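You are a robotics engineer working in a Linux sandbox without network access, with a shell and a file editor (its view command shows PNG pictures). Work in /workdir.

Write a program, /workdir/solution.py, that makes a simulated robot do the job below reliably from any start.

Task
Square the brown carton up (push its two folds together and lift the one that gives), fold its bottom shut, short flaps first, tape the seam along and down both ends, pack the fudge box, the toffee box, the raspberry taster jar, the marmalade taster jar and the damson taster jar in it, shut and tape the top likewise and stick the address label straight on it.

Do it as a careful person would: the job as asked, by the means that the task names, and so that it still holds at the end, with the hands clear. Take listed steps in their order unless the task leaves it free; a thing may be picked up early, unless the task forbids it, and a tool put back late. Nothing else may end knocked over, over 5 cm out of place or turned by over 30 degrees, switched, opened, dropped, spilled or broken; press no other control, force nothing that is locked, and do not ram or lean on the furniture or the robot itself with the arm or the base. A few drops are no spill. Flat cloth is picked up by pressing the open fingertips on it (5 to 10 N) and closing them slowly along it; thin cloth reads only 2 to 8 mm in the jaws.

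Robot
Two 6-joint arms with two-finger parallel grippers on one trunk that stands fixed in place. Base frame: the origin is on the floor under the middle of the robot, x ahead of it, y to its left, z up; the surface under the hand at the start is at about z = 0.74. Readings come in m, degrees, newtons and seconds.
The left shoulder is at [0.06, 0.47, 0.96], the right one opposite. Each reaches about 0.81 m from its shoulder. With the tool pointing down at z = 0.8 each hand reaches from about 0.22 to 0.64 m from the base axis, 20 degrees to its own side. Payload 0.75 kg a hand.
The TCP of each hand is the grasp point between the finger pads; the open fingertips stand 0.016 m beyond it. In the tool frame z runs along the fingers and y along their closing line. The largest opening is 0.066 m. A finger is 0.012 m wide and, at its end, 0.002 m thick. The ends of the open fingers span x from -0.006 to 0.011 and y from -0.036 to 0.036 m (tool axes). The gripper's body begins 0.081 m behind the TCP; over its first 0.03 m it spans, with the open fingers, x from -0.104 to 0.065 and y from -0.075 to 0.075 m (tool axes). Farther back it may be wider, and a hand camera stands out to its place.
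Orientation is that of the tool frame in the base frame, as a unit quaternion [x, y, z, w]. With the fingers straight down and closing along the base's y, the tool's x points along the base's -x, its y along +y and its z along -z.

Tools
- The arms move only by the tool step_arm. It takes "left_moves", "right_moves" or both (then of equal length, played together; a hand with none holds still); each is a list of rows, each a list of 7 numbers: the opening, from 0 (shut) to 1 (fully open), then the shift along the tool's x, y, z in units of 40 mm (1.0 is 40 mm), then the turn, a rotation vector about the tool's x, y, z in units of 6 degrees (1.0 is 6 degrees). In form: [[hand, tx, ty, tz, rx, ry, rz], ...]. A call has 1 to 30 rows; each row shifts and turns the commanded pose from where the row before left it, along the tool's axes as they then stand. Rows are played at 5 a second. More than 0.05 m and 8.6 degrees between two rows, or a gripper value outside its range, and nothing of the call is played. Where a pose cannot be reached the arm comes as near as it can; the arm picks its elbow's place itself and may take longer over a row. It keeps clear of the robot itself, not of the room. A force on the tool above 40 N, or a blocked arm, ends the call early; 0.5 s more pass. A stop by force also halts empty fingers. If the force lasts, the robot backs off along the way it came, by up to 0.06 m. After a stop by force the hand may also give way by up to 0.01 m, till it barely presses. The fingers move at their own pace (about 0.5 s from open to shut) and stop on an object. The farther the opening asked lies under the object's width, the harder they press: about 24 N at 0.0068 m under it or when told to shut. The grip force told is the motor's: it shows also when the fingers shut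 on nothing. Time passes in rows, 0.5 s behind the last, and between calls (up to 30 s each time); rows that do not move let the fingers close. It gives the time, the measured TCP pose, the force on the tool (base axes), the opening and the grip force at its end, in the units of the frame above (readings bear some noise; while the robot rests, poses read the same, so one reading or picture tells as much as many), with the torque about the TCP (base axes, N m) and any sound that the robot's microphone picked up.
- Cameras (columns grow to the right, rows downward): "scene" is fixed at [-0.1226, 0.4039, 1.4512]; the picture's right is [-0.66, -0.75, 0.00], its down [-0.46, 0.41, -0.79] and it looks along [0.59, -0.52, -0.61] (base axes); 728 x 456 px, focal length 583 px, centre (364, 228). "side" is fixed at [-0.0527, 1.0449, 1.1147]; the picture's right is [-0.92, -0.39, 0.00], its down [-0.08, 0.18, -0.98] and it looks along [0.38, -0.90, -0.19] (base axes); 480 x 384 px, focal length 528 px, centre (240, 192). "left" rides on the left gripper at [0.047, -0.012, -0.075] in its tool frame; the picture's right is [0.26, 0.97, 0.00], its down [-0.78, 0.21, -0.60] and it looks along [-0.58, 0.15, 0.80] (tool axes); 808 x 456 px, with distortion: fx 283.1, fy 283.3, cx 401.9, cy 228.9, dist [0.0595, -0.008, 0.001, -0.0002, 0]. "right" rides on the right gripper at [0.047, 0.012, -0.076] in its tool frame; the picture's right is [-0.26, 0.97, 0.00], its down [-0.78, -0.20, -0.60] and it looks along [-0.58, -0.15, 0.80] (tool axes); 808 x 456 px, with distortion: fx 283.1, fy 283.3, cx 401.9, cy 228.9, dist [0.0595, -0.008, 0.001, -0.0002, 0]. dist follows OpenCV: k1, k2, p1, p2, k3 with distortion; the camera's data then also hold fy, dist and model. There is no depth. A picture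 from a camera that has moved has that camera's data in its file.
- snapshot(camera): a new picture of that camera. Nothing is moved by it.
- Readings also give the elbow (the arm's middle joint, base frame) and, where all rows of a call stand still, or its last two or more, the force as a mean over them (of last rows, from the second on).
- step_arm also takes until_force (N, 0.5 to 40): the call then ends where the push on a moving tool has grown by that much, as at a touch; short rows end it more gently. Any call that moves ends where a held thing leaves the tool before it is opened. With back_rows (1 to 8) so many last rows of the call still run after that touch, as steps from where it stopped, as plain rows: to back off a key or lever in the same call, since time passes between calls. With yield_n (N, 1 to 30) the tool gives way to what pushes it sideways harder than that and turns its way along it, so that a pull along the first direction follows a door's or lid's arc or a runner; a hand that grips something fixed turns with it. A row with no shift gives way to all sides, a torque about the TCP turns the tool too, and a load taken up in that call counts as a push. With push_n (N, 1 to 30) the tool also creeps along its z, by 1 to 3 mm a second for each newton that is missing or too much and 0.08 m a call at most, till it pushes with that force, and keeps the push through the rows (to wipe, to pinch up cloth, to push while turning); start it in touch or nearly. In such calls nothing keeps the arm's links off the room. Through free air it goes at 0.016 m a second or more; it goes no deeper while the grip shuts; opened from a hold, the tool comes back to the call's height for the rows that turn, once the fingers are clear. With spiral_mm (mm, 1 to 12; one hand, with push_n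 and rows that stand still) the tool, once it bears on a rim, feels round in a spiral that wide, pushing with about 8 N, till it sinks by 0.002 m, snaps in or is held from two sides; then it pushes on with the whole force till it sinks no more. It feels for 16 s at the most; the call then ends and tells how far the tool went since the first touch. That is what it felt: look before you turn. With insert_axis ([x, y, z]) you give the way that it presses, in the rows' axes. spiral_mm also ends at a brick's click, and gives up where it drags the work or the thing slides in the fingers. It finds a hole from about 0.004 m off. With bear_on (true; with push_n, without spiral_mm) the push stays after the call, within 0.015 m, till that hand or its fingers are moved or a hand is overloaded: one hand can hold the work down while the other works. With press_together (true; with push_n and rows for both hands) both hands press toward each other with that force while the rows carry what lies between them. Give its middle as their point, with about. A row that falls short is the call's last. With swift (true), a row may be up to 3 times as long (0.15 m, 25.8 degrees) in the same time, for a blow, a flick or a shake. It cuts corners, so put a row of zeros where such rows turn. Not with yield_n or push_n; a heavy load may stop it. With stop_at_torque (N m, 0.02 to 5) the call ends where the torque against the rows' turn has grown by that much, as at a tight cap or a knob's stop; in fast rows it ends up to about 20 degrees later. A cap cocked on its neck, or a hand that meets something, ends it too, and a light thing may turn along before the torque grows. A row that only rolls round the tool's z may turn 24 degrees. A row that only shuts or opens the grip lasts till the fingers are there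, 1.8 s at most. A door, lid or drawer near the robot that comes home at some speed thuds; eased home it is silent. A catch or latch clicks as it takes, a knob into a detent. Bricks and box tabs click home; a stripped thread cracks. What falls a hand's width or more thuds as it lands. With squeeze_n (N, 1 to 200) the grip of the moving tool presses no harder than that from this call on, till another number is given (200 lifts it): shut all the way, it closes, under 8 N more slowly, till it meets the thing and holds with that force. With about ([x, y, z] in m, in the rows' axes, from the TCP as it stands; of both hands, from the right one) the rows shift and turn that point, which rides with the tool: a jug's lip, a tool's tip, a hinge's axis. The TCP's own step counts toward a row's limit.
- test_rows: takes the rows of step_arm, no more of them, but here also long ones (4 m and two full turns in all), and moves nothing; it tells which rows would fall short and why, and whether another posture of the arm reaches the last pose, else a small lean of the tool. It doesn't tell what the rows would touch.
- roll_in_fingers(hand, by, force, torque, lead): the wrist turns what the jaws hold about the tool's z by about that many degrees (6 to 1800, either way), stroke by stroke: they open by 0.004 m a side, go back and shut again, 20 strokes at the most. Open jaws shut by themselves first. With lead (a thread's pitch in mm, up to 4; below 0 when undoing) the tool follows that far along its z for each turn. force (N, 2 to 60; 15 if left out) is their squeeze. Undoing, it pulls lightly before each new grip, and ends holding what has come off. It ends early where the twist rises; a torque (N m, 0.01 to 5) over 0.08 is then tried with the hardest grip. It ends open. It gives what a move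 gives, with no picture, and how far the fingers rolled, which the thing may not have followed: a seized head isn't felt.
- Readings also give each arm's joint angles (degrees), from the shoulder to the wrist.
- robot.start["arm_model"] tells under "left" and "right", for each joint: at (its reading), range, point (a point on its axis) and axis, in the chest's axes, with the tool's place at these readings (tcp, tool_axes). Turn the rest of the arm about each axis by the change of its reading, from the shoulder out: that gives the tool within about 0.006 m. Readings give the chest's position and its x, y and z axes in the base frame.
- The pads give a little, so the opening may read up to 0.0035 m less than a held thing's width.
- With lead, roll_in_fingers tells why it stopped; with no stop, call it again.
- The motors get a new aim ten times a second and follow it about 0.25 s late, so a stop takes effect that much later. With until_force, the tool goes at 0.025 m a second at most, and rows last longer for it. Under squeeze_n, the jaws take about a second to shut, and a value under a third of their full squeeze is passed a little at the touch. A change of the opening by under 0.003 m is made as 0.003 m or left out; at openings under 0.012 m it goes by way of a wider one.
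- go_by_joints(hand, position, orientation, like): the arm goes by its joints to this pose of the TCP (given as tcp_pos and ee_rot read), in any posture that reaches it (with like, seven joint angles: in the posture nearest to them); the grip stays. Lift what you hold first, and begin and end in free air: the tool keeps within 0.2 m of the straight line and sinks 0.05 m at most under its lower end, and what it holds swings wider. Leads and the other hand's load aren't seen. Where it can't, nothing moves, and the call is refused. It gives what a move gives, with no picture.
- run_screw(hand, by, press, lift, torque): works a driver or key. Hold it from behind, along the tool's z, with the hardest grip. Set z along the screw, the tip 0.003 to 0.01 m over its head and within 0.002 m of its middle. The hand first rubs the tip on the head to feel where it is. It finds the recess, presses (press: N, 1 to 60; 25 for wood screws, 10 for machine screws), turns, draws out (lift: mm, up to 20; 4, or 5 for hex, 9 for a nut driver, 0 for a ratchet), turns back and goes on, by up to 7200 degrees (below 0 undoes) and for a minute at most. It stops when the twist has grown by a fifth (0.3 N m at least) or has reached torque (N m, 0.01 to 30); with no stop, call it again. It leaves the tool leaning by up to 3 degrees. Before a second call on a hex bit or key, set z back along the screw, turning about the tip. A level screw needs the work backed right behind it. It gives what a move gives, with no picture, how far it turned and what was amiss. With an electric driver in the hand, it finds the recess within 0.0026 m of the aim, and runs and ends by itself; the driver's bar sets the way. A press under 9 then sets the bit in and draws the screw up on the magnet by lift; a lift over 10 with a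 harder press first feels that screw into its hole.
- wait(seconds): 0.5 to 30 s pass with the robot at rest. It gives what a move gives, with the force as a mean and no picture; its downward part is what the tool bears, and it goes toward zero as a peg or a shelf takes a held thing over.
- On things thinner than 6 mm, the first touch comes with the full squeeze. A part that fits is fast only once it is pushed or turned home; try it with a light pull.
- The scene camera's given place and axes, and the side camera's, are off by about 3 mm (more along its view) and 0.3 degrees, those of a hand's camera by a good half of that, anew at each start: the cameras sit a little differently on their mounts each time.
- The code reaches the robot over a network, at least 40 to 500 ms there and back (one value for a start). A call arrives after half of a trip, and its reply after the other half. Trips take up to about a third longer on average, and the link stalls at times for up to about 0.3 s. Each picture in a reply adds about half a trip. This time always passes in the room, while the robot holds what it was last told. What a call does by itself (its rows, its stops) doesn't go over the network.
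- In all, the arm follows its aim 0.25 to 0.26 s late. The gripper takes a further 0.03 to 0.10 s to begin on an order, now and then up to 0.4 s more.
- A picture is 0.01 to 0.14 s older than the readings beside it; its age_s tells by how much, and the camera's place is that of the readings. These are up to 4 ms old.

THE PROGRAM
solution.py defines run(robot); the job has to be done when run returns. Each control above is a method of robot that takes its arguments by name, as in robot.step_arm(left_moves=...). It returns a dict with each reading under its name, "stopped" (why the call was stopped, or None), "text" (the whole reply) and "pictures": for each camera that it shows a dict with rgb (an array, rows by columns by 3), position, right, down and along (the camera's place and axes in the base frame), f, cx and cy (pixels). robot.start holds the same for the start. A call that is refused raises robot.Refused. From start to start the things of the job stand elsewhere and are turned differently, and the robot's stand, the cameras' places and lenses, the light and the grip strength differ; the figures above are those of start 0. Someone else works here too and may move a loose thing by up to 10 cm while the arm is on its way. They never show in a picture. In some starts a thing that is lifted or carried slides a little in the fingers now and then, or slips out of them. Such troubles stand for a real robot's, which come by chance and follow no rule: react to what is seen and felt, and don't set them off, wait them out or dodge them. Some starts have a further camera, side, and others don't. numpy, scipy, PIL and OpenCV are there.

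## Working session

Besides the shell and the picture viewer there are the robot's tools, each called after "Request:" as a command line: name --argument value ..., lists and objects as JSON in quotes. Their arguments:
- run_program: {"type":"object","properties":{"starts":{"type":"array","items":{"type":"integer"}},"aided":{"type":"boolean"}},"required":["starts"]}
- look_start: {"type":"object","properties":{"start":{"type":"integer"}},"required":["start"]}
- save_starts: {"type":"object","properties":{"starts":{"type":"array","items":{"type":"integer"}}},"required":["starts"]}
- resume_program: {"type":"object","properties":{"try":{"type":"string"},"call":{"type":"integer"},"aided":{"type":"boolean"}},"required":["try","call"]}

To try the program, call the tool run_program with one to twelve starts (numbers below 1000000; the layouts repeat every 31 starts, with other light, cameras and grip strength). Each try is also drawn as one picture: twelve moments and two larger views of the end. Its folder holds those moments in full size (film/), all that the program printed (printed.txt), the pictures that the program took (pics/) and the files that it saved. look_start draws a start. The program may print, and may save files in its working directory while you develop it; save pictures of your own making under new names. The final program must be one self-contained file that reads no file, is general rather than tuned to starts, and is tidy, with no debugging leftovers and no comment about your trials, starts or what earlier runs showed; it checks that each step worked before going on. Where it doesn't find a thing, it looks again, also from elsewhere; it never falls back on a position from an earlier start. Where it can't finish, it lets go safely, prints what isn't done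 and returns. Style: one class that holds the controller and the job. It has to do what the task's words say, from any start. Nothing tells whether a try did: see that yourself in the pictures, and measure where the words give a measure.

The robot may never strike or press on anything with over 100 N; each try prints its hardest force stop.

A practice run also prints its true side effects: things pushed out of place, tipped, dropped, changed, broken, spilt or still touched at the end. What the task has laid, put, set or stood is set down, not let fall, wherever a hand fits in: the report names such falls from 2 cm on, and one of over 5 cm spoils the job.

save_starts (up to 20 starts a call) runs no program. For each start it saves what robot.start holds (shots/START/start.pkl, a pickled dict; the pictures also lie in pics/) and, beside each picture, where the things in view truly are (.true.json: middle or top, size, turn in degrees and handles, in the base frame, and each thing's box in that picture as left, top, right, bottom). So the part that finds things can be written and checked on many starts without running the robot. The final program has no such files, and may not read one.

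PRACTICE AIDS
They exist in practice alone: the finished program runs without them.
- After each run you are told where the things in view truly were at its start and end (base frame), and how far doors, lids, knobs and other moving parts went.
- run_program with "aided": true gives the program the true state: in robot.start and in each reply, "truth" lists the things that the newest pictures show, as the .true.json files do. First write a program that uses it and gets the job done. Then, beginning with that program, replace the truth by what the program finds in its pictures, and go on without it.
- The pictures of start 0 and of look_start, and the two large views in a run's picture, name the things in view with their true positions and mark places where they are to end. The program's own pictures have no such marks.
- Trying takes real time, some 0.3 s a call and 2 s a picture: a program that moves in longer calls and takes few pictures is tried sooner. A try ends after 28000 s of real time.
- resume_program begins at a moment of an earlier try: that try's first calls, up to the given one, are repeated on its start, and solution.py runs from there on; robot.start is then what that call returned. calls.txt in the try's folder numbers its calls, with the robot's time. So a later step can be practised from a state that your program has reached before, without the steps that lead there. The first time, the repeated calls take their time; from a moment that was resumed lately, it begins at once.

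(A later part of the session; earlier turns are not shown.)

```bash
cd /workdir && cat src/a_head.py src/b_ctrl.py
```

```text
"""Erects a carton, packs it, tapes it shut and labels it with two soft-jointed arms."""
import itertools
import math
from collections import namedtuple

import cv2
import numpy as np
from scipy.optimize import least_squares, minimize
from scipy.spatial.distance import cdist
from scipy.spatial.transform import Rotation
from scipy.stats import theilslopes

X, Y, Z = np.eye(3)
HANDS = ('left', 'right')
OTHER = {'left': 'right', 'right': 'left'}
SIDE = {'left': 1.0, 'right': -1.0}         # sign of y on the hand's own side

# The arm: six joints from the shoulder out.
LOW = np.radians([-170, -100, 5, -170, 10, -170])
HIGH = np.radians([170, 66, 170, 170, 123, 170])
PLAY = np.radians([0.15, 0.65, 0.48, 0.25, 0.28, 0.28])    # lag that friction leaves in each joint
STIFFNESS = np.array([100.0, 265.0, 240.0, 15.0, 37.0, 10.0])    # N m per radian
UPPER_ARM, FOREARM, WRIST = np.array([0.06, 0.0, 0.3]), 0.3, 0.1997
FLANGE = np.array([[0, 0, 1.0], [0, 1, 0], [-1, 0, 0]])
SPAN, TIP = 0.066, 0.016                    # largest opening; fingertips beyond the TCP

# Usual errors of the joints' readings and of a hand camera's place and axes, and postures that show them.
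JOINT_ERROR = np.array([0.015, 0.015, 0.015, 0.04, 0.04, 0.04])
MOUNT_ERROR = np.array([0.0025, 0.0025, 0.0025, 0.003, 0.003, 0.003])
SURVEY = [(45, 12, 78, 0, 80, 45), (50, 5, 80, -15, 100, 30), (45, -25, 120, 0, 55, 65), (30, 10, 85, 45, 40, 95),
          (-10, -10, 110, 40, 35, 115), (-10, 20, 70, 50, 105, 65), (-15, -10, 120, 45, 105, -20),
          (0, -25, 120, 20, 90, -35), (-10, -30, 120, 5, 65, -55)]
REST = (15, -15, 100, 0, 85, 15)

TABLE = 0.74
LENGTH, WIDTH, DEPTH, FLAP, BOARD = 0.21, 0.15, 0.101, 0.076, 0.0035      # the carton

# Where it is worked on.
PACKING, TAPING, TAPING_YAW = np.array([0.37, 0.0]), np.array([0.365, -0.095]), 50.0

# Its flaps: the way out, the hinge's distance from the middle and its depth under the rim.
FLAPS = {'left': (Y, LENGTH / 2, 0.004), 'right': (-Y, LENGTH / 2, 0.004),
         'far': (X, WIDTH / 2, 0.0), 'near': (-X, WIDTH / 2, 0.0)}

# The tape gun in its own frame: x from the handle to the nose, y toward the blade.
ROLLER, HANDLE = np.array([0.141, -0.051, 0.0]), np.array([-0.046, -0.0165, -0.009])
GUN_MIDDLE = TABLE + 0.029      # the height of that frame while the gun lies on its side
GUN_TILT, GUN_DROOP = 37, 3     # of the fingers toward its nose; of the lifted gun, until its handle meets the hand

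# The seam is taped in four stretches. Each has a way for the roller to come by and places for it to press on, given
# along the seam, up from the rim and by the gun's lean; the way that it presses; and how often the tape rips on it.
Stretch = namedtuple('Stretch', 'way places along down rips')
END = LENGTH / 2 + 0.014
STRETCHES = (Stretch([(-END - 0.025, -0.04, 53), (-END - 0.012, -0.05, 54)],
                     [(-END, up, 55) for up in np.linspace(-0.05, -0.006, 5)], 6, 1.8, 3),
             Stretch([(-END - 0.006, 0.018, 40), (-0.1, 0.024, 15), (-0.099, 0.022, -10)],
                     [(along, 0.012, -10) for along in np.linspace(-0.099, -0.055, 5)], 0, 9, 3),
             Stretch([(-0.049, 0.022, -10)], [(along, 0.012, -10) for along in np.linspace(-0.049, 0.097, 14)], 0, 9, 9),
             Stretch([(0.11, 0.022, -25), (END + 0.01, 0.014, -48), (END + 0.009, -0.004, -67)],
                     [(END, up, -68 - up * 130) for up in np.linspace(-0.004, -0.048, 5)], -6, 1.8, 3))

# What is packed: its size, the squeeze that it bears, and the places for its kind in the order of filling.
# A place lies along and across the carton; the hand tilts toward its camera and leans along the carton for it.
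Good, Slot = namedtuple('Good', 'size squeeze slots'), namedtuple('Slot', 'along across tilt lean')
JAR = Good((0.044, 0.044, 0.042), 18, (Slot(-0.017, 0.047, 20, 0), Slot(-0.017, -0.045, -9, 0), Slot(0.011, 0.001, 5, 0)))
GOODS = {'fudge box': Good((0.085, 0.042, 0.028), 10, (Slot(-0.062, 0.012, 10, -23),)),
         'toffee box': Good((0.075, 0.045, 0.034), 10, (Slot(0.063, 0.014, 10, 23),)),
         'raspberry taster jar': JAR, 'marmalade taster jar': JAR, 'damson taster jar': JAR}
SWINGS = list(itertools.product(range(-50, 41, 10), (1, -1)))      # of the hand off the label's length; its camera's side
LABEL, FEEDER = (0.114, 0.076), 0.815       # the label's size, and its height where it is taken
TILTS = (0, 12, 24, 36, 48, -12)    # of the hand, for taking a thing from one spot to another
HOLD, FLOOR = 0.013, -0.092     # the fingertips under a thing's top; the carton's floor under its rim

# A place for the tool: position, axes, opening (None keeps it) and the force it is to exert.
Aim = namedtuple('Aim', 'p R grip push', defaults=(None, (0.0, 0.0, 0.0)))
Block = namedtuple('Block', 'centre R half')
View = namedtuple('View', 'camera rgb lens distortion place position axes clear')
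Colour = namedtuple('Colour', 'hue tolerance saturation value')
Model = namedtuple('Model', 'blocks rings spots colour least', defaults=((), (), None, 0.1))     # least: support of its edges
Fit = namedtuple('Fit', 'place yaw edges tint shown')
Grasp = namedtuple('Grasp', 'ease hand aim heading tilt')
EDGE = 0.03     # the slope in a picture's log brightness, a pixel, that counts as half an edge


def unit(v):
    v = np.asarray(v, float)
    return v / np.linalg.norm(v)


def turn(axis, degrees):
    return cv2.Rodrigues(unit(axis) * math.radians(degrees))[0]


def exp(vector):
    return cv2.Rodrigues(np.asarray(vector, float))[0]


def log(R):
    return Rotation.from_matrix(R).as_rotvec()


def frame(z, x=None, y=None):
    """Axes with the given z, and x or y as near as may be to the given one."""
    z = unit(z)
    if y is not None:
        x = np.cross(y, z)
    x = unit(x - z * np.dot(x, z))
    return np.column_stack([x, np.cross(z, x), z])


def sin(degrees):
    return math.sin(math.radians(degrees))


def cos(degrees):
    return math.cos(math.radians(degrees))


def spin(axis, angle):
    """Rotation about the x, y or z axis (0, 1, 2), in radians."""
    c, s, R = math.cos(angle), math.sin(angle), np.eye(3)
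    i, j = (axis + 1) % 3, (axis + 2) % 3
    R[i, i], R[i, j], R[j, i], R[j, j] = c, -s, s, c
    return R


def shoulder(hand):
    return np.array([0.06, 0.47 * SIDE[hand], 0.96])


def linkage(hand, q):
    """TCP, tool axes, and a point on and the direction of each joint's axis."""
    s, base = -SIDE[hand], shoulder(hand)
    waist = spin(2, s * q[0])
    elbow = base + waist @ spin(1, q[1]) @ UPPER_ARM
    forearm = waist @ spin(1, q[1] + q[2] - math.pi / 2)
    wrist = elbow + forearm[:, 0] * FOREARM
    rolled = forearm @ spin(0, s * q[3])
    R = rolled @ spin(1, q[4]) @ spin(0, s * q[5]) @ FLANGE
    points = np.array([base, base, elbow, wrist, wrist, wrist])
    axes = np.array([s * Z, waist[:, 1], waist[:, 1], s * forearm[:, 0], rolled[:, 1], s * R[:, 2]])
    return wrist + R[:, 2] * WRIST, R, points, axes


def forward(hand, q):
    return linkage(hand, q)[:2]


def inverse(hand, p, R):
    """Joint angles for a tool pose, or None where it is out of reach."""
    s, w = -SIDE[hand], p - R[:, 2] * WRIST - shoulder(hand)
    upper, crank = np.linalg.norm(UPPER_ARM), math.atan2(UPPER_ARM[0], UPPER_ARM[2])
    c = (w @ w - upper ** 2 - FOREARM ** 2) / (2 * upper * FOREARM)
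    if abs(c) > 1:
        return None
    bend = math.acos(c)
    lean = math.atan2(math.hypot(w[0], w[1]), w[2]) - math.atan2(FOREARM * math.sin(bend), upper + FOREARM * c)
    heading = math.atan2(w[1], w[0])
    M = (spin(2, heading) @ spin(1, lean + bend - math.pi / 2)).T @ R @ FLANGE.T
    return np.array([s * heading, lean - crank, bend + crank, s * math.atan2(M[1, 0], -M[2, 0]),
                     math.acos(np.clip(M[0, 0], -1, 1)), s * math.atan2(M[0, 1], M[0, 2])])


def leeway(q):
    """Degrees to the nearest joint limit; a stretched elbow and a wrist over the shoulder count as such."""
    if q is None:
        return -90.0
    ahead = UPPER_ARM[0] * math.cos(q[1]) + UPPER_ARM[2] * math.sin(q[1]) + FOREARM * math.sin(q[1] + q[2])
    return math.degrees(min((q - LOW).min(), (HIGH - q).min(), q[2] - 0.45, (ahead - 0.05) / 0.2))


def shell(x, y, z, pitch=0.014):
    """Points on the faces of a box with the given extents."""
    axes = [np.linspace(a, b, max(2, math.ceil((b - a) / pitch) + 1)) for a, b in (x, y, z)]
    grid = np.stack(np.meshgrid(*axes, indexing='ij'), -1).reshape(-1, 3)
    return grid[((grid == grid.min(0)) | (grid == grid.max(0))).any(1)]


HAND_PARTS = [shell((-0.038, 0.022), (-0.075, 0.075), (-0.100, -0.077), 0.02),      # rail, cameras and wrist
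              shell((0.040, 0.066), (-0.030, 0.030), (-0.097, -0.073), 0.03),
              shell((-0.104, -0.060), (-0.022, 0.022), (-0.135, -0.088), 0.025),
              shell((-0.035, 0.035), (-0.035, 0.035), (-0.225, -0.100), 0.036)]


def finger_shapes(width):
    """Points on each finger, in the tool frame."""
    points = []
    for z in np.linspace(TIP, -0.068, 8):
        low, high, thick = (np.interp(-z, [-TIP, 0.02, 0.045], v) for v in
                            ([-0.004, -0.018, -0.028], [0.010, 0.021, 0.028], [0.002, 0.020, 0.027]))
        points += [[x, width / 2 + y, z] for x in (low, high) for y in (0.001, thick)]
    return [np.array(points) * [1, side, 1] for side in (1, -1)]


def gap(points, blocks):
    """Signed distance of each point from the nearest of the blocks."""
    centre, R, half = map(np.array, zip(*blocks))
    x, y, z = np.moveaxis(np.abs((points - centre[:, None]) @ R) - half[:, None], -1, 0)
    outside = np.sqrt(np.maximum(x, 0) ** 2 + np.maximum(y, 0) ** 2 + np.maximum(z, 0) ** 2)
    return (outside + np.minimum(np.maximum(np.maximum(x, y), z), 0)).min(0)


def between(a, b, t):
    return Aim(a.p + (b.p - a.p) * t, a.R @ exp(log(a.R.T @ b.R) * t), b.grip,
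               np.multiply(a.push, 1 - t) + np.multiply(b.push, t))


def shifted(aim, by, **changes):
    return aim._replace(p=aim.p + by, **changes)


GUN = np.vstack([shell((-0.153, -0.03), (-0.03, -0.004), (-0.02, 0.02), 0.02),
                 shell((0.06, 0.153), (-0.063, -0.02), (-0.029, 0.029), 0.02),
                 [[0.032 + 0.055 * cos(a), 0.0075 + 0.055 * sin(a), z] for a in range(0, 360, 20) for z in (-0.029, 0.029)]])
SHAPES = [np.vstack(HAND_PARTS + finger_shapes(SPAN * k / 4)) for k in range(5)]
REACH = np.array([0.5, 0.5, 0.4, 0.2, 0.22, 0.11])      # how far the tool sweeps for a radian of each joint


class Mishap(Exception):
    """A step did not go as it should."""


class Job:
    def __init__(self, robot):
        self.robot, self.reading = robot, robot.start
        self.offset = {h: np.zeros(6) for h in HANDS}       # true joint angles less their readings
        self.rise = np.zeros(3)                             # where the arms truly stand, less where they are said to
        self.command = {h: self.joints(h) for h in HANDS}   # what the robot holds, as it reads joints
        self.lag = {h: np.zeros(6) for h in HANDS}          # which way each joint moved last
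        self.trim = {h: np.zeros(6) for h in HANDS}
        self.aim = {h: Aim(*self.pose(h), 1.0) for h in HANDS}
        self.contact = {h: Z * TIP for h in HANDS}          # where a hand exerts its force, in its own frame
        self.load = {h: np.empty((0, 3)) for h in HANDS}    # points on what a hand carries
        self.blocks = {'table': [slab((-0.5, 1.5), (-1.5, 1.5), (0, TABLE))], 'stand': [slab((-0.6, 0.18), (-0.6, 0.6), (0, 0.83))]}
        self.held = dict.fromkeys(HANDS)
        self.level = dict.fromkeys(HANDS, 0.0)              # where each hand feels the table, less its height
        self.places, self.packed, self.keep_out = {}, [], []
        self.opened, self.rim, self.yaw, self.flaps = 0, None, 0.0, dict.fromkeys(FLAPS, 0)
        self.gun_home, self.gun_axes, self.gun_width, self.seat, self.rips = None, None, 0.0, np.zeros(5), 0
        self.untaped, self.weight = [], None                # stretches of the seam; the aim that holds the flaps down
        self.taken_from = {}
        self.random = np.random.default_rng(0)
        self.mount, self.mount_error = {}, {camera: np.zeros(6) for camera in (*HANDS, 'scene')}
        for h in HANDS:
            p, R = forward(h, np.radians(np.delete(robot.start['arm_model'][h]['at'], 2)))
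            data = robot.start['pictures'][h]
            self.mount[h] = R.T @ (data['position'] - p), R.T @ camera_axes(data)

    @staticmethod
    def check(condition, complaint):
        if not condition:
            raise Mishap(complaint)

    # ---------------------------------------------------------------- moving the arms

    def joints(self, hand):
        return np.radians(np.delete(self.reading[hand + '_joint angles'], 2))

    def pose(self, hand):
        """Where the tool truly is."""
        p, R = forward(hand, self.joints(hand) + self.offset[hand])
        return p + self.rise, R

    def point(self, hand, on_tool):
        p, R = self.pose(hand)
        return p + R @ on_tool

    def behind(self, hand):
        """How far the fingertips, or the working end of what they hold, stay behind their aim."""
        aim, contact = self.aim[hand], self.contact[hand]
        return aim.p + aim.R @ contact - self.point(hand, contact)

    def width(self, hand):
        return self.reading[hand + '_width']

    def solve(self, hand, aim):
        q = inverse(hand, aim.p - self.rise, aim.R)
        if leeway(q) < -12 or (q < LOW - 0.06).any() or (q > HIGH + 0.05).any():
            raise Mishap(f'the {hand} hand cannot reach {np.round(aim.p, 3)}')
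        return q

    def rows(self, hand, path):
        """Rows for step_arm that lead the joints by their friction and by the force to be exerted."""
        before, rows = self.solve(hand, self.aim[hand]), []
        for aim in path:
            q = self.solve(hand, aim)
            self.lag[hand] = np.clip(self.lag[hand] + (q - before) / 0.003, -1, 1)
            p, R, points, axes = linkage(hand, q)
            torque = np.cross(axes, p + R @ self.contact[hand] - points) @ aim.push
            command = q - self.offset[hand] + self.lag[hand] * PLAY + self.trim[hand] + torque / STIFFNESS
            grip = self.aim[hand].grip if aim.grip is None else aim.grip
            (p0, R0), (p1, R1) = forward(hand, self.command[hand]), forward(hand, command)
            rows.append([grip, *(R0.T @ (p1 - p0) / 0.04), *(np.degrees(log(R0.T @ R1)) / 6)])
            self.command[hand], self.aim[hand], before = command, aim._replace(grip=grip), q
        return np.array(rows)

    def follow(self, paths, **options):
        """Plays a path for each hand given."""
        count = max(map(len, paths.values()))
        rows = {h: self.rows(h, path + path[-1:] * (count - len(path))) for h, path in paths.items()}
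        size = np.max([[np.linalg.norm(r[:, 1:4], axis=1) / 1.2, np.linalg.norm(r[:, 4:], axis=1) / 1.4]
                       for r in rows.values()], axis=(0, 1))
        parts = np.maximum(1, np.ceil(size)).astype(int)
        for h in rows:
            rows[h] = np.array([piece for row, n in zip(rows[h], parts) for piece in self.split(row, n)])
        for first in range(0, parts.sum(), 30):
            moves = {h + '_moves': r[first:first + 30].tolist() for h, r in rows.items()}
            self.reading = self.robot.step_arm(**moves, **options)
            self.rips += self.reading['text'].partition('heard:')[2].partition('\n')[0].count('rip')
            if self.reading['stopped'] or 'commanded pose is now' in self.reading['text']:
                for h in HANDS:
                    self.command[h], self.lag[h], self.trim[h] = self.joints(h), np.zeros(6), np.zeros(6)
                    self.aim[h] = Aim(*self.pose(h), self.aim[h].grip)
                raise Mishap(self.reading['stopped'] or 'a move fell short')

    @staticmethod
    def split(row, count):
        step = exp(np.radians(row[4:]) * 6 / count).T
        return [[row[0], *(np.linalg.matrix_power(step, k) @ row[1:4] / count), *(row[4:] / count)]
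                for k in range(count)]

    def move(self, speed=0.15, hold=0, options=None, **aims):
        """Straight moves through an aim or a list of aims for each hand given, in step with each other."""
        aims = {h: a if isinstance(a, list) else [a] for h, a in aims.items()}
        paths, last = {h: [] for h in aims}, dict(self.aim)
        for k in range(max(map(len, aims.values()))):
            goal = {h: a[min(k, len(a) - 1)] for h, a in aims.items()}
            count = max(math.ceil(max(np.linalg.norm(a.p - last[h].p) * 5 / speed,
                                      np.linalg.norm(log(last[h].R.T @ a.R)) / min(0.13, 0.04 + speed),
                                      np.linalg.norm(np.subtract(a.push, last[h].push)) / 3, 0.5))
                        for h, a in goal.items())
            for h, a in goal.items():
                paths[h] += [between(last[h], a, (i + 1) / count) for i in range(count)]
            last = goal
        return self.follow({h: p + p[-1:] * hold for h, p in paths.items()}, **(options or {}))

    def settle(self, *hands, within=0.0015):
        """Takes out what the joints still lag behind their aim in free air."""
        for _ in range(3):
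            late = [h for h in hands if np.linalg.norm(self.behind(h)) > within]
            if not late:
                return
            for h in late:
                error = self.solve(h, self.aim[h]) - self.joints(h) - self.offset[h]
                error[np.abs(error) < 0.0012] = 0
                same = np.sign(error) * self.lag[h] > 0.5
                self.trim[h] = np.clip(self.trim[h] + 0.8 * error * same, -0.03, 0.03)
                self.lag[h] = np.where(error == 0, self.lag[h], np.sign(error))
            self.follow({h: [self.aim[h]] * 2 for h in late})

    def grip(self, hand, opening, **options):
        self.follow({hand: [self.aim[hand]._replace(grip=opening)] * 3}, **options)

    def body(self, hand, q, opening=1.0):
        """Points on the hand, its load and its arm, and the radius round each."""
        p, R, joints, _ = linkage(hand, q)
        shape = np.vstack([SHAPES[round(opening * 4)], self.load[hand]])
        t = np.linspace(0, 1, 9)[:, None]
        arm = np.vstack([joints[2] + (joints[3] - joints[2]) * t, joints[2] + (joints[1] - joints[2]) * t[:5]])
        return np.vstack([p + shape @ R.T, arm]), np.r_[np.zeros(len(shape)), np.full(len(arm), 0.035)]

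    def obstacles(self, *but):
        return [block for name, blocks in self.blocks.items() if name not in (*but, *self.held.values()) for block in blocks]

    def clearance(self, hand, q, opening=1.0, blocks=None, other=None):
        """Least distance of an arm from the known things and from the other arm at its joints `other`."""
        points, radius = self.body(hand, q, opening)
        least = (gap(points, blocks or self.obstacles()) - radius).min()
        return least if other is None else min(least, self.apart(hand, q, other))

    def apart(self, hand, q, other):
        (points, radius), (theirs, their_radius) = self.body(hand, q), self.body(OTHER[hand], other)
        return (cdist(points[::2], theirs[::2]) - radius[::2, None] - their_radius[::2]).min() - 0.02

    def route(self, hand, aim, other):
        """Joint angles along a way clear of things, found by growing two trees toward each other."""
        start, goal = self.solve(hand, self.aim[hand]), self.solve(hand, aim)
        opening, slope = max(self.aim[hand].grip, aim.grip or 0), 0.4       # slope: how fast the way gets clear at its ends
        ends = [(q, self.clearance(hand, q, opening, other=other) - 0.003) for q in (start, goal)]

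        def free(a, b):
            for t in np.linspace(1, 0, 1 + math.ceil(np.linalg.norm((b - a) * REACH) / 0.015 + 1e-9))[:-1]:
                q = a + (b - a) * t
                need = min(0.03, *(c + slope * np.linalg.norm((q - end) * REACH) for end, c in ends))
                if leeway(q) < min(0, leeway(start), leeway(goal)) - 2 or self.clearance(hand, q, opening, other=other) < need:
                    return False
            return True

        way, trees = [start, goal] if free(start, goal) else None, ([[start]], [[goal]])
        exits = [inverse(hand, end.p + Z * up - end.R[:, 2] * back, end.R)
                 for up, back in ((0.06, 0), (0.03, 0.05), (0.12, 0), (0.09, 0.08)) for end in (self.aim[hand], aim)]
        for attempt in range(1500):
            if way:
                break
            own, far, slope = trees[attempt % 2], trees[1 - attempt % 2], 0.4 if attempt < 150 else 0.1
            branch = own[self.random.integers(len(own)) * (attempt >= len(exits))]
            q = np.clip(branch[-1] + self.random.normal(0, 0.05, 6) / REACH + [0, -0.1, 0, 0, 0, 0], LOW, HIGH)
            q = exits[attempt] if attempt < len(exits) else q
            if leeway(q) >= 0 and free(branch[-1], q):
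                own.append(branch + [q])
                nearest = sorted(far, key=lambda b: np.linalg.norm((b[-1] - q) * REACH))[:3]
                way = next(((own[-1] + b[::-1])[::-1 if attempt % 2 else 1] for b in nearest if free(q, b[-1])), None)
        self.check(way, f'there is no clear way for the {hand} arm')
        short = [0]
        while short[-1] < len(way) - 1:
            i = short[-1]
            short.append(next(j for j in range(len(way) - 1, i, -1) if j == i + 1 or free(way[i], way[j])))
        path = []
        for a, b in zip(short, short[1:]):
            step = way[b] - way[a]
            (p0, R0), (p1, R1) = forward(hand, way[a]), forward(hand, way[b])
            count = math.ceil(max(np.linalg.norm(p1 - p0) / 0.04, np.linalg.norm(log(R0.T @ R1)) / 0.125,
                                  np.abs(step).max() / 0.14, 0.5))
            path += [way[a] + step * (k + 1) / count for k in range(count)]
        return path

    def travel(self, **aims):
        """Takes each hand given to its aim through free air; an idle hand that is in the way withdraws."""
        here = {h: self.solve(h, self.aim[h]) for h in HANDS}
        for h in set(HANDS) - set(aims):
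            idle = not self.held[h] and not np.any(self.aim[h].push)
            if idle and self.apart(h, here[h], self.solve(OTHER[h], aims[OTHER[h]])) < 0.08:
                aims = {h: self.rest_aim(h), **aims}
        there = {h: self.solve(h, aim) for h, aim in aims.items()}
        ways = {h: self.route(h, aim, here[OTHER[h]] if len(aims) == 1 else None) for h, aim in aims.items()}
        if len(ways) == 2:
            count = max(map(len, ways.values()))
            gaps = [self.apart('left', *(ways[h][min(k, len(ways[h]) - 1)] for h in HANDS)) for k in range(count)]
            if min(gaps) < min(0.02, gaps[0], gaps[-1]) - 0.005:
                for h in sorted(HANDS, key=lambda h: -self.apart(h, there[h], here[OTHER[h]])):
                    self.play_route({h: self.route(h, aims[h], self.solve(OTHER[h], self.aim[OTHER[h]]))}, aims)
                return
        self.play_route(ways, aims)

    def play_route(self, ways, aims):
        for h in ways:
            self.trim[h] = np.zeros(6)
        self.follow({h: [Aim(*forward(h, q), aims[h].grip) for q in way] + [aims[h]] for h, way in ways.items()})

    @staticmethod
    def rest_aim(hand):
        return Aim(*forward(hand, np.radians(REST)), 1.0)
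```

```bash
cd /workdir && cat dev/devtail.py
```

```text
# ------------------------------------------------------------------ dev harness
import pickle, os, sys, time, traceback
sys.path.insert(0,'/workdir/dev')
np.set_printoptions(suppress=True,precision=4,linewidth=200)
STAGES='study prepare square_up stand_up shut_bottom tape turn_upright open_wide pack shut_top tape stick_label withdraw'.split()
TN={'tape gun':'red tape gun','label':'address label','carton':'brown carton'}
def mm(v): return str(np.round(np.asarray(v)*1000).astype(int).tolist()).replace(' ','')
class Count:
    def __init__(s,robot): s.sounds=''; s.r=robot; s.n=0; s.start=robot.start; s.Refused=robot.Refused; s.truth={t['name']:t for t in robot.start.get('truth',[])}; s.fresh={}
    def __getattr__(s,name):
        f=getattr(s.r,name)
        def g(**kw):
            s.n+=1; r=f(**kw)
            if name=='snapshot': T={t['name']:t for t in r.get('truth',[])}; s.truth.update(T); s.fresh.update(T)
            elif name=='step_arm':
                s.fresh={}; s.sounds+=r['text'].partition('heard:')[2].partition('\n')[0].replace(' ','')+'.'
                ex=[l for l in r['text'].split('\n') if l and not l.startswith(('time','left_','right_','chest','left joints','right joints','heard: rip','heard: snap','stops so far'))]
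                if ex: s.job.log('   !',' '.join(ex)[:200])
            return r
        return g
class Dev(Job):
    cams={}; keep=(); shift=np.zeros(2); cheat=True; stage=0; stop=None
    def __init__(s,robot,ck=None):
        s.mock=type(robot).__name__=='Mock'
        if ck: robot.start=dict(robot.start,**{k:v for k,v in pickle.load(open(f'/workdir/runs/{ck.split("/")[0]}/first.pkl','rb')).items()}) if not s.mock else robot.start
        if not s.mock: pickle.dump({k:robot.start[k] for k in ('pictures','arm_model')},open('first.pkl','wb'))
        super().__init__(Count(robot)); s.robot.job=s; s.tag=''
        if ck:
            d=pickle.load(open(f'/workdir/runs/{ck}.ck','rb')); s.robot.n=d.pop('calls'); s.robot.truth=d.pop('truth')
            for k,v in d.items(): setattr(s,k,s.thaw(v))
            if s.mock: robot.set(s.command,s.aim); s.reading=robot.read()
        if s.mock: robot.job=s
    def log(s,*a):
        t=f"{s.robot.n} {s.reading['time']:.0f}s "+' '.join(map(str,a))
        if s.mock: print(t)
        else: open('log.txt','a').write(t+'\n')
    def debug(s,*a):
        if not(s.mock and a[0] in('rips','tape')): s.log(*a)
    def freeze(s,v):
        if isinstance(v,tuple) and hasattr(v,'_fields'): return ('@',type(v).__name__,[s.freeze(x) for x in v])
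        if isinstance(v,dict): return {k:s.freeze(x) for k,x in v.items()}
        if isinstance(v,list): return [s.freeze(x) for x in v]
        return v
    def thaw(s,v):
        if isinstance(v,tuple) and len(v)==3 and isinstance(v[0],str) and v[0]=='@': return globals()[v[1]](*[s.thaw(x) for x in v[2]])
        if isinstance(v,dict): return {k:s.thaw(x) for k,x in v.items()}
        if isinstance(v,list): return [s.thaw(x) for x in v]
        return v
    def save(s,name):
        if s.mock: return
        d={k:s.freeze(v) for k,v in s.__dict__.items() if k not in('robot','mock','cams','keep','cheat','stop','last','report')}; d['calls']=s.robot.n; d['truth']=s.robot.truth
        pickle.dump(d,open(name+'.ck','wb')); s.log('CK',name)
    def keep_views(s,file,views,**more):
        if not s.mock: pickle.dump(dict(views=[tuple(v) for v in views],truth=dict(s.robot.fresh or s.robot.truth),shift=s.shift,**more),open(file+".views",'wb'))
    def snap(s,*cams):
        for c in cams: s.robot.snapshot(camera=c)
    def mark(s,tag):
        s.tag=tag; o=tag
        if s.mock: return
        for h in HANDS: o+=f" {h[0]}{mm(s.point(h,s.contact[h]))} b{mm(s.behind(h))}"+(f" w{s.width(h)*1000:.1f}" if 0.002<s.width(h)<0.064 else '')
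        s.snap(*s.cams.get(tag,s.cams.get('*',())))
        T=s.robot.fresh; o+=' |'
        for n,t in sorted(T.items()):
            if 'now' in t and 'carton' in n and abs(t['now'])>0.9 and 'back wall' not in n: o+=f" {'w' if 'wall' in n else ''.join(w[0] for w in n.split()[2:4])}={t['now']:.0f}"
        c=T.get('brown carton')
        if c: o+=f" c{mm(c['centre'])} y{c['yaw']:.0f} t{c['tilt']}"
        s.log(o,s.robot.sounds.strip('.').upper() if s.robot.sounds.strip('.') else ''); s.robot.sounds=''
        if tag in s.keep: s.save(f"{s.stage}_{tag.replace(' ','_')}")
        if tag==s.stop: raise Mishap('stop')
    report=False
    def note(s,place):
        if s.report and not s.mock: s.gun_report(f'{place[0]*1000:.0f},{place[1]*1000:.0f}')
    def gun_true(s,cam='scene'):
        s.snap(cam); t=s.robot.fresh.get('red tape gun'); p,R=s.pose('right'); G0=R@s.gun_axes
        if s.mock or not t: return s.point('right',s.contact['right']),G0
        c=np.array(t['centre']); hv=np.array(t['handles'][0])-c
        def res(w):
            G=G0@exp(w); return np.r_[(G@[-0.0937,-0.0165,0]-hv)/0.0005,((math.degrees(math.atan2(G[1,0],G[0,0]))-t['yaw']+180)%360-180)/0.4*math.hypot(G[0,0],G[1,0]),(math.degrees(math.acos(G[2,2]))-t['tilt'])/0.4,w*3]
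        G=G0@exp(least_squares(res,np.zeros(3)).x); return c+G@ROLLER+np.r_[s.shift,0],G
    def force(s,h,at):
        q=s.joints(h); _,_,pts,ax=linkage(h,q+s.offset[h]); Jv=np.cross(ax,at-pts); tau=(s.command[h]-q-s.trim[h])*STIFFNESS; w=1/(PLAY*STIFFNESS+0.03)
        return np.linalg.lstsq(Jv*w[:,None],tau*w,rcond=None)[0]
    def gun_report(s,tag,cam='scene'):
        snd=s.robot.sounds.upper().replace('.',''); s.robot.sounds=''; r,G=s.gun_true(cam); Q=turn(Z,s.yaw); A=Q.T@G; m=s.point('right',s.contact['right'])
        s.log(f"{tag} roller{mm(Q.T@(r-s.rim))} model{mm(Q.T@(m-r))} lean {math.degrees(math.atan2(A[1,0],-A[2,0])):.0f} axis{np.round(np.degrees(A[1:,2])).astype(int)} F{np.round(Q.T@s.force('right',r)).astype(int)} w{s.width('right')*1000:.1f}{snd}")
    # ---- perception against the truth
    def true_pose(s,name,kind,T):
        t=T.get(TN.get(name,name))
        if kind=='standing':
            t=T.get('brown carton inside')
            return t and (np.array(t['top'][:2])+s.shift,t['yaw']%180-90)
        if not t: return None
        c,y=np.array(t['centre'][:2])+s.shift,t['yaw']
        if name in('label','carton'): y=y%180-90
        if kind=='flat': c=c-turn(Z,y)[:2,1]*0.075
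        if kind=='tube': c=c-turn(Z,y)[:2,1]*0.15*cos(T.get('brown carton left wall',{}).get('now',83))
        return c,y
    def study(s):
        if not s.mock:
            super().study(); T=s.robot.truth
            if T:
                s.shift=np.zeros(2); e=[s.places[n][0]-s.true_pose(n,'',T)[0] for n in GOODS if n in T]; s.shift=np.median(e,0); s.log('shift',mm(s.shift),mm(np.array(e)-s.shift))
            return
        L=pickle.load(open('/workdir/dev/layouts.pkl','rb'))[s.robot.r.i]
        for n,(c,y) in L.items(): s.record(n.replace('flat ',''),c,y)
        s.record_leaflet((max(0.675,max(L[n][0][0] for n in GOODS)+0.055),-0.25),0,0.44)
        G=GRID; s.room=np.minimum(np.minimum(G[...,0]-max(0.2,L['flat carton'][0][0]-0.2),G[...,1]+0.5),np.hypot(G[...,0]-0.61,G[...,1]-L['label'][0][1]-0.33)-0.11)
        s.travel(**{h:Aim(*forward(h,np.radians(SURVEY[-1])),1.0) for h in HANDS})
    def calibrate(s,views):
        views=super().calibrate(views); s.keep_views('survey',views,mount=s.mount); s.log('calibrated',*[np.degrees(s.offset[h]).round(1) for h in HANDS]); return views
    def pictures(s,*cameras):
        if s.mock: s.follow({h:[s.aim[h]] for h in HANDS if h in cameras}); return []
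        s.last=super().pictures(*cameras); return s.last
    def find(s,name,model,target,yaw,turns,hands,from_here=False):
        if s.mock:
            if not from_here: a=s.view_aims(hands,target,0,0.3 if name in GOODS else 0.34); len(a)==len(hands) or s.log('WARN view',name); s.travel(**a)
            return Fit(np.array(target[:2]),s.places[name][1] if name in GOODS else yaw,1,1,1),[]
        kind='' if name!='carton' else 'flat' if model.colour else 'tube' if len(model.blocks)==4 else 'standing'
        try: found,views=super().find(name,model,target,yaw,turns,hands,from_here)
        except Mishap:
            s.keep_views(f'find{s.robot.n:04}',s.last,name=name,kind=kind,model=s.freeze(model),guess=(target,yaw,turns),flaps=s.flaps); s.log('WARN not found',name); raise
        s.keep_views(f'find{s.robot.n:04}',views,name=name,kind=kind,model=s.freeze(model),guess=(target,yaw,turns),flaps=s.flaps)
        tr=s.true_pose(name,kind,s.robot.fresh); o=f"find {name[:9]} {kind} moved{mm(found.place-target[:2])} q{np.round(found[2:],2)}"
        if tr:
            e,ey=found.place-tr[0],(found.yaw-tr[1]+90)%180-90 if turns else 0; o+=f" err{mm(e)} {ey:.1f}"
            if np.linalg.norm(e)>0.008 or abs(ey)>4:
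                o='WARN '+o
                if s.cheat and kind!='tube': found=found._replace(place=tr[0],yaw=tr[1])
        s.log(o); return found,views
    def locate_carton(s,*flaps):
        if s.mock: return s.find('carton',None,s.rim-Z*0.02,s.yaw,0,HANDS)
        super().locate_carton(*flaps)
        if flaps: s.log('  flaps',s.flaps,mm(s.rim),round(s.yaw,1),{''.join(w[0] for w in n.split()[2:4]):round(t['now']) for n,t in s.robot.fresh.items() if 'flap' in n})
    def locate_tube(s):
        if s.mock: return s.find('carton',None,np.r_[s.places['tube'][0],TABLE+0.1],0,0,HANDS)
        super().locate_tube(); tr=s.true_pose('carton','tube',s.robot.fresh); s.log('  tube',s.opened,s.robot.fresh.get('brown carton left wall',{}).get('now'),tr and mm(s.places['tube'][0]-tr[0]))
    def see_gun(s):
        return s.mock or super().see_gun()
    def dab(s,*a):
        super().dab(*a)
        if s.mock: s.rips=99
    def check(s,condition,complaint):
        if s.mock and 'in the fingers' in complaint: return
        super().check(condition,complaint)
    def pose(s,h): return s.aim[h][:2] if s.mock and hasattr(s,'aim') else super().pose(h)
    def carry(s,name,w):
        a=s.places[name][0]; r=super().carry(name,w)
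        if r: s.log('carried',name[:3],w,mm(a/10),mm(s.places[name][0]/10))
        return r
    def drag(s,name,w):
        a=s.places[name][0]; r=super().drag(name,w)
        if r: s.log('dragged',name[:3],w,mm(a/10),mm(s.places[name][0]/10))
        return r
    def recover(s,mishap):
        s.log('WARN recover',s.tag,mishap); s.snap('scene')
        if s.mock: raise mishap
        super().recover(mishap)
    def pack_next(s):
        super().pack_next()
        if not s.mock:
            s.snap('scene'); s.log('  goods',*[f"{n[:3]}{mm(turn(Z,s.yaw).T@(np.array(t['centre'])+np.r_[s.shift,0]-s.rim))}y{t['yaw']:.0f}t{t['tilt']}" for n,t in s.robot.fresh.items() if n in s.packed])
    def go(s,last=None):
        try:
            while s.stage<len(STAGES) and s.stage!=last:
                n=STAGES[s.stage]; s.log('== stage',s.stage,n); s.attempt(getattr(s,n),3 if n in('study','prepare','square_up') else 1); s.stage+=1; s.save(f'{s.stage}')
            print('done',s.stage)
        except Exception as e:
            s.log('WARN failed',s.stage,s.tag,traceback.format_exc() if not isinstance(e,Mishap) else f"{e} @ {[f.name for f in traceback.extract_tb(e.__traceback__)][-4:]}"); print('failed',s.stage,s.tag,repr(e)); s.snap('scene','left','right')
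```

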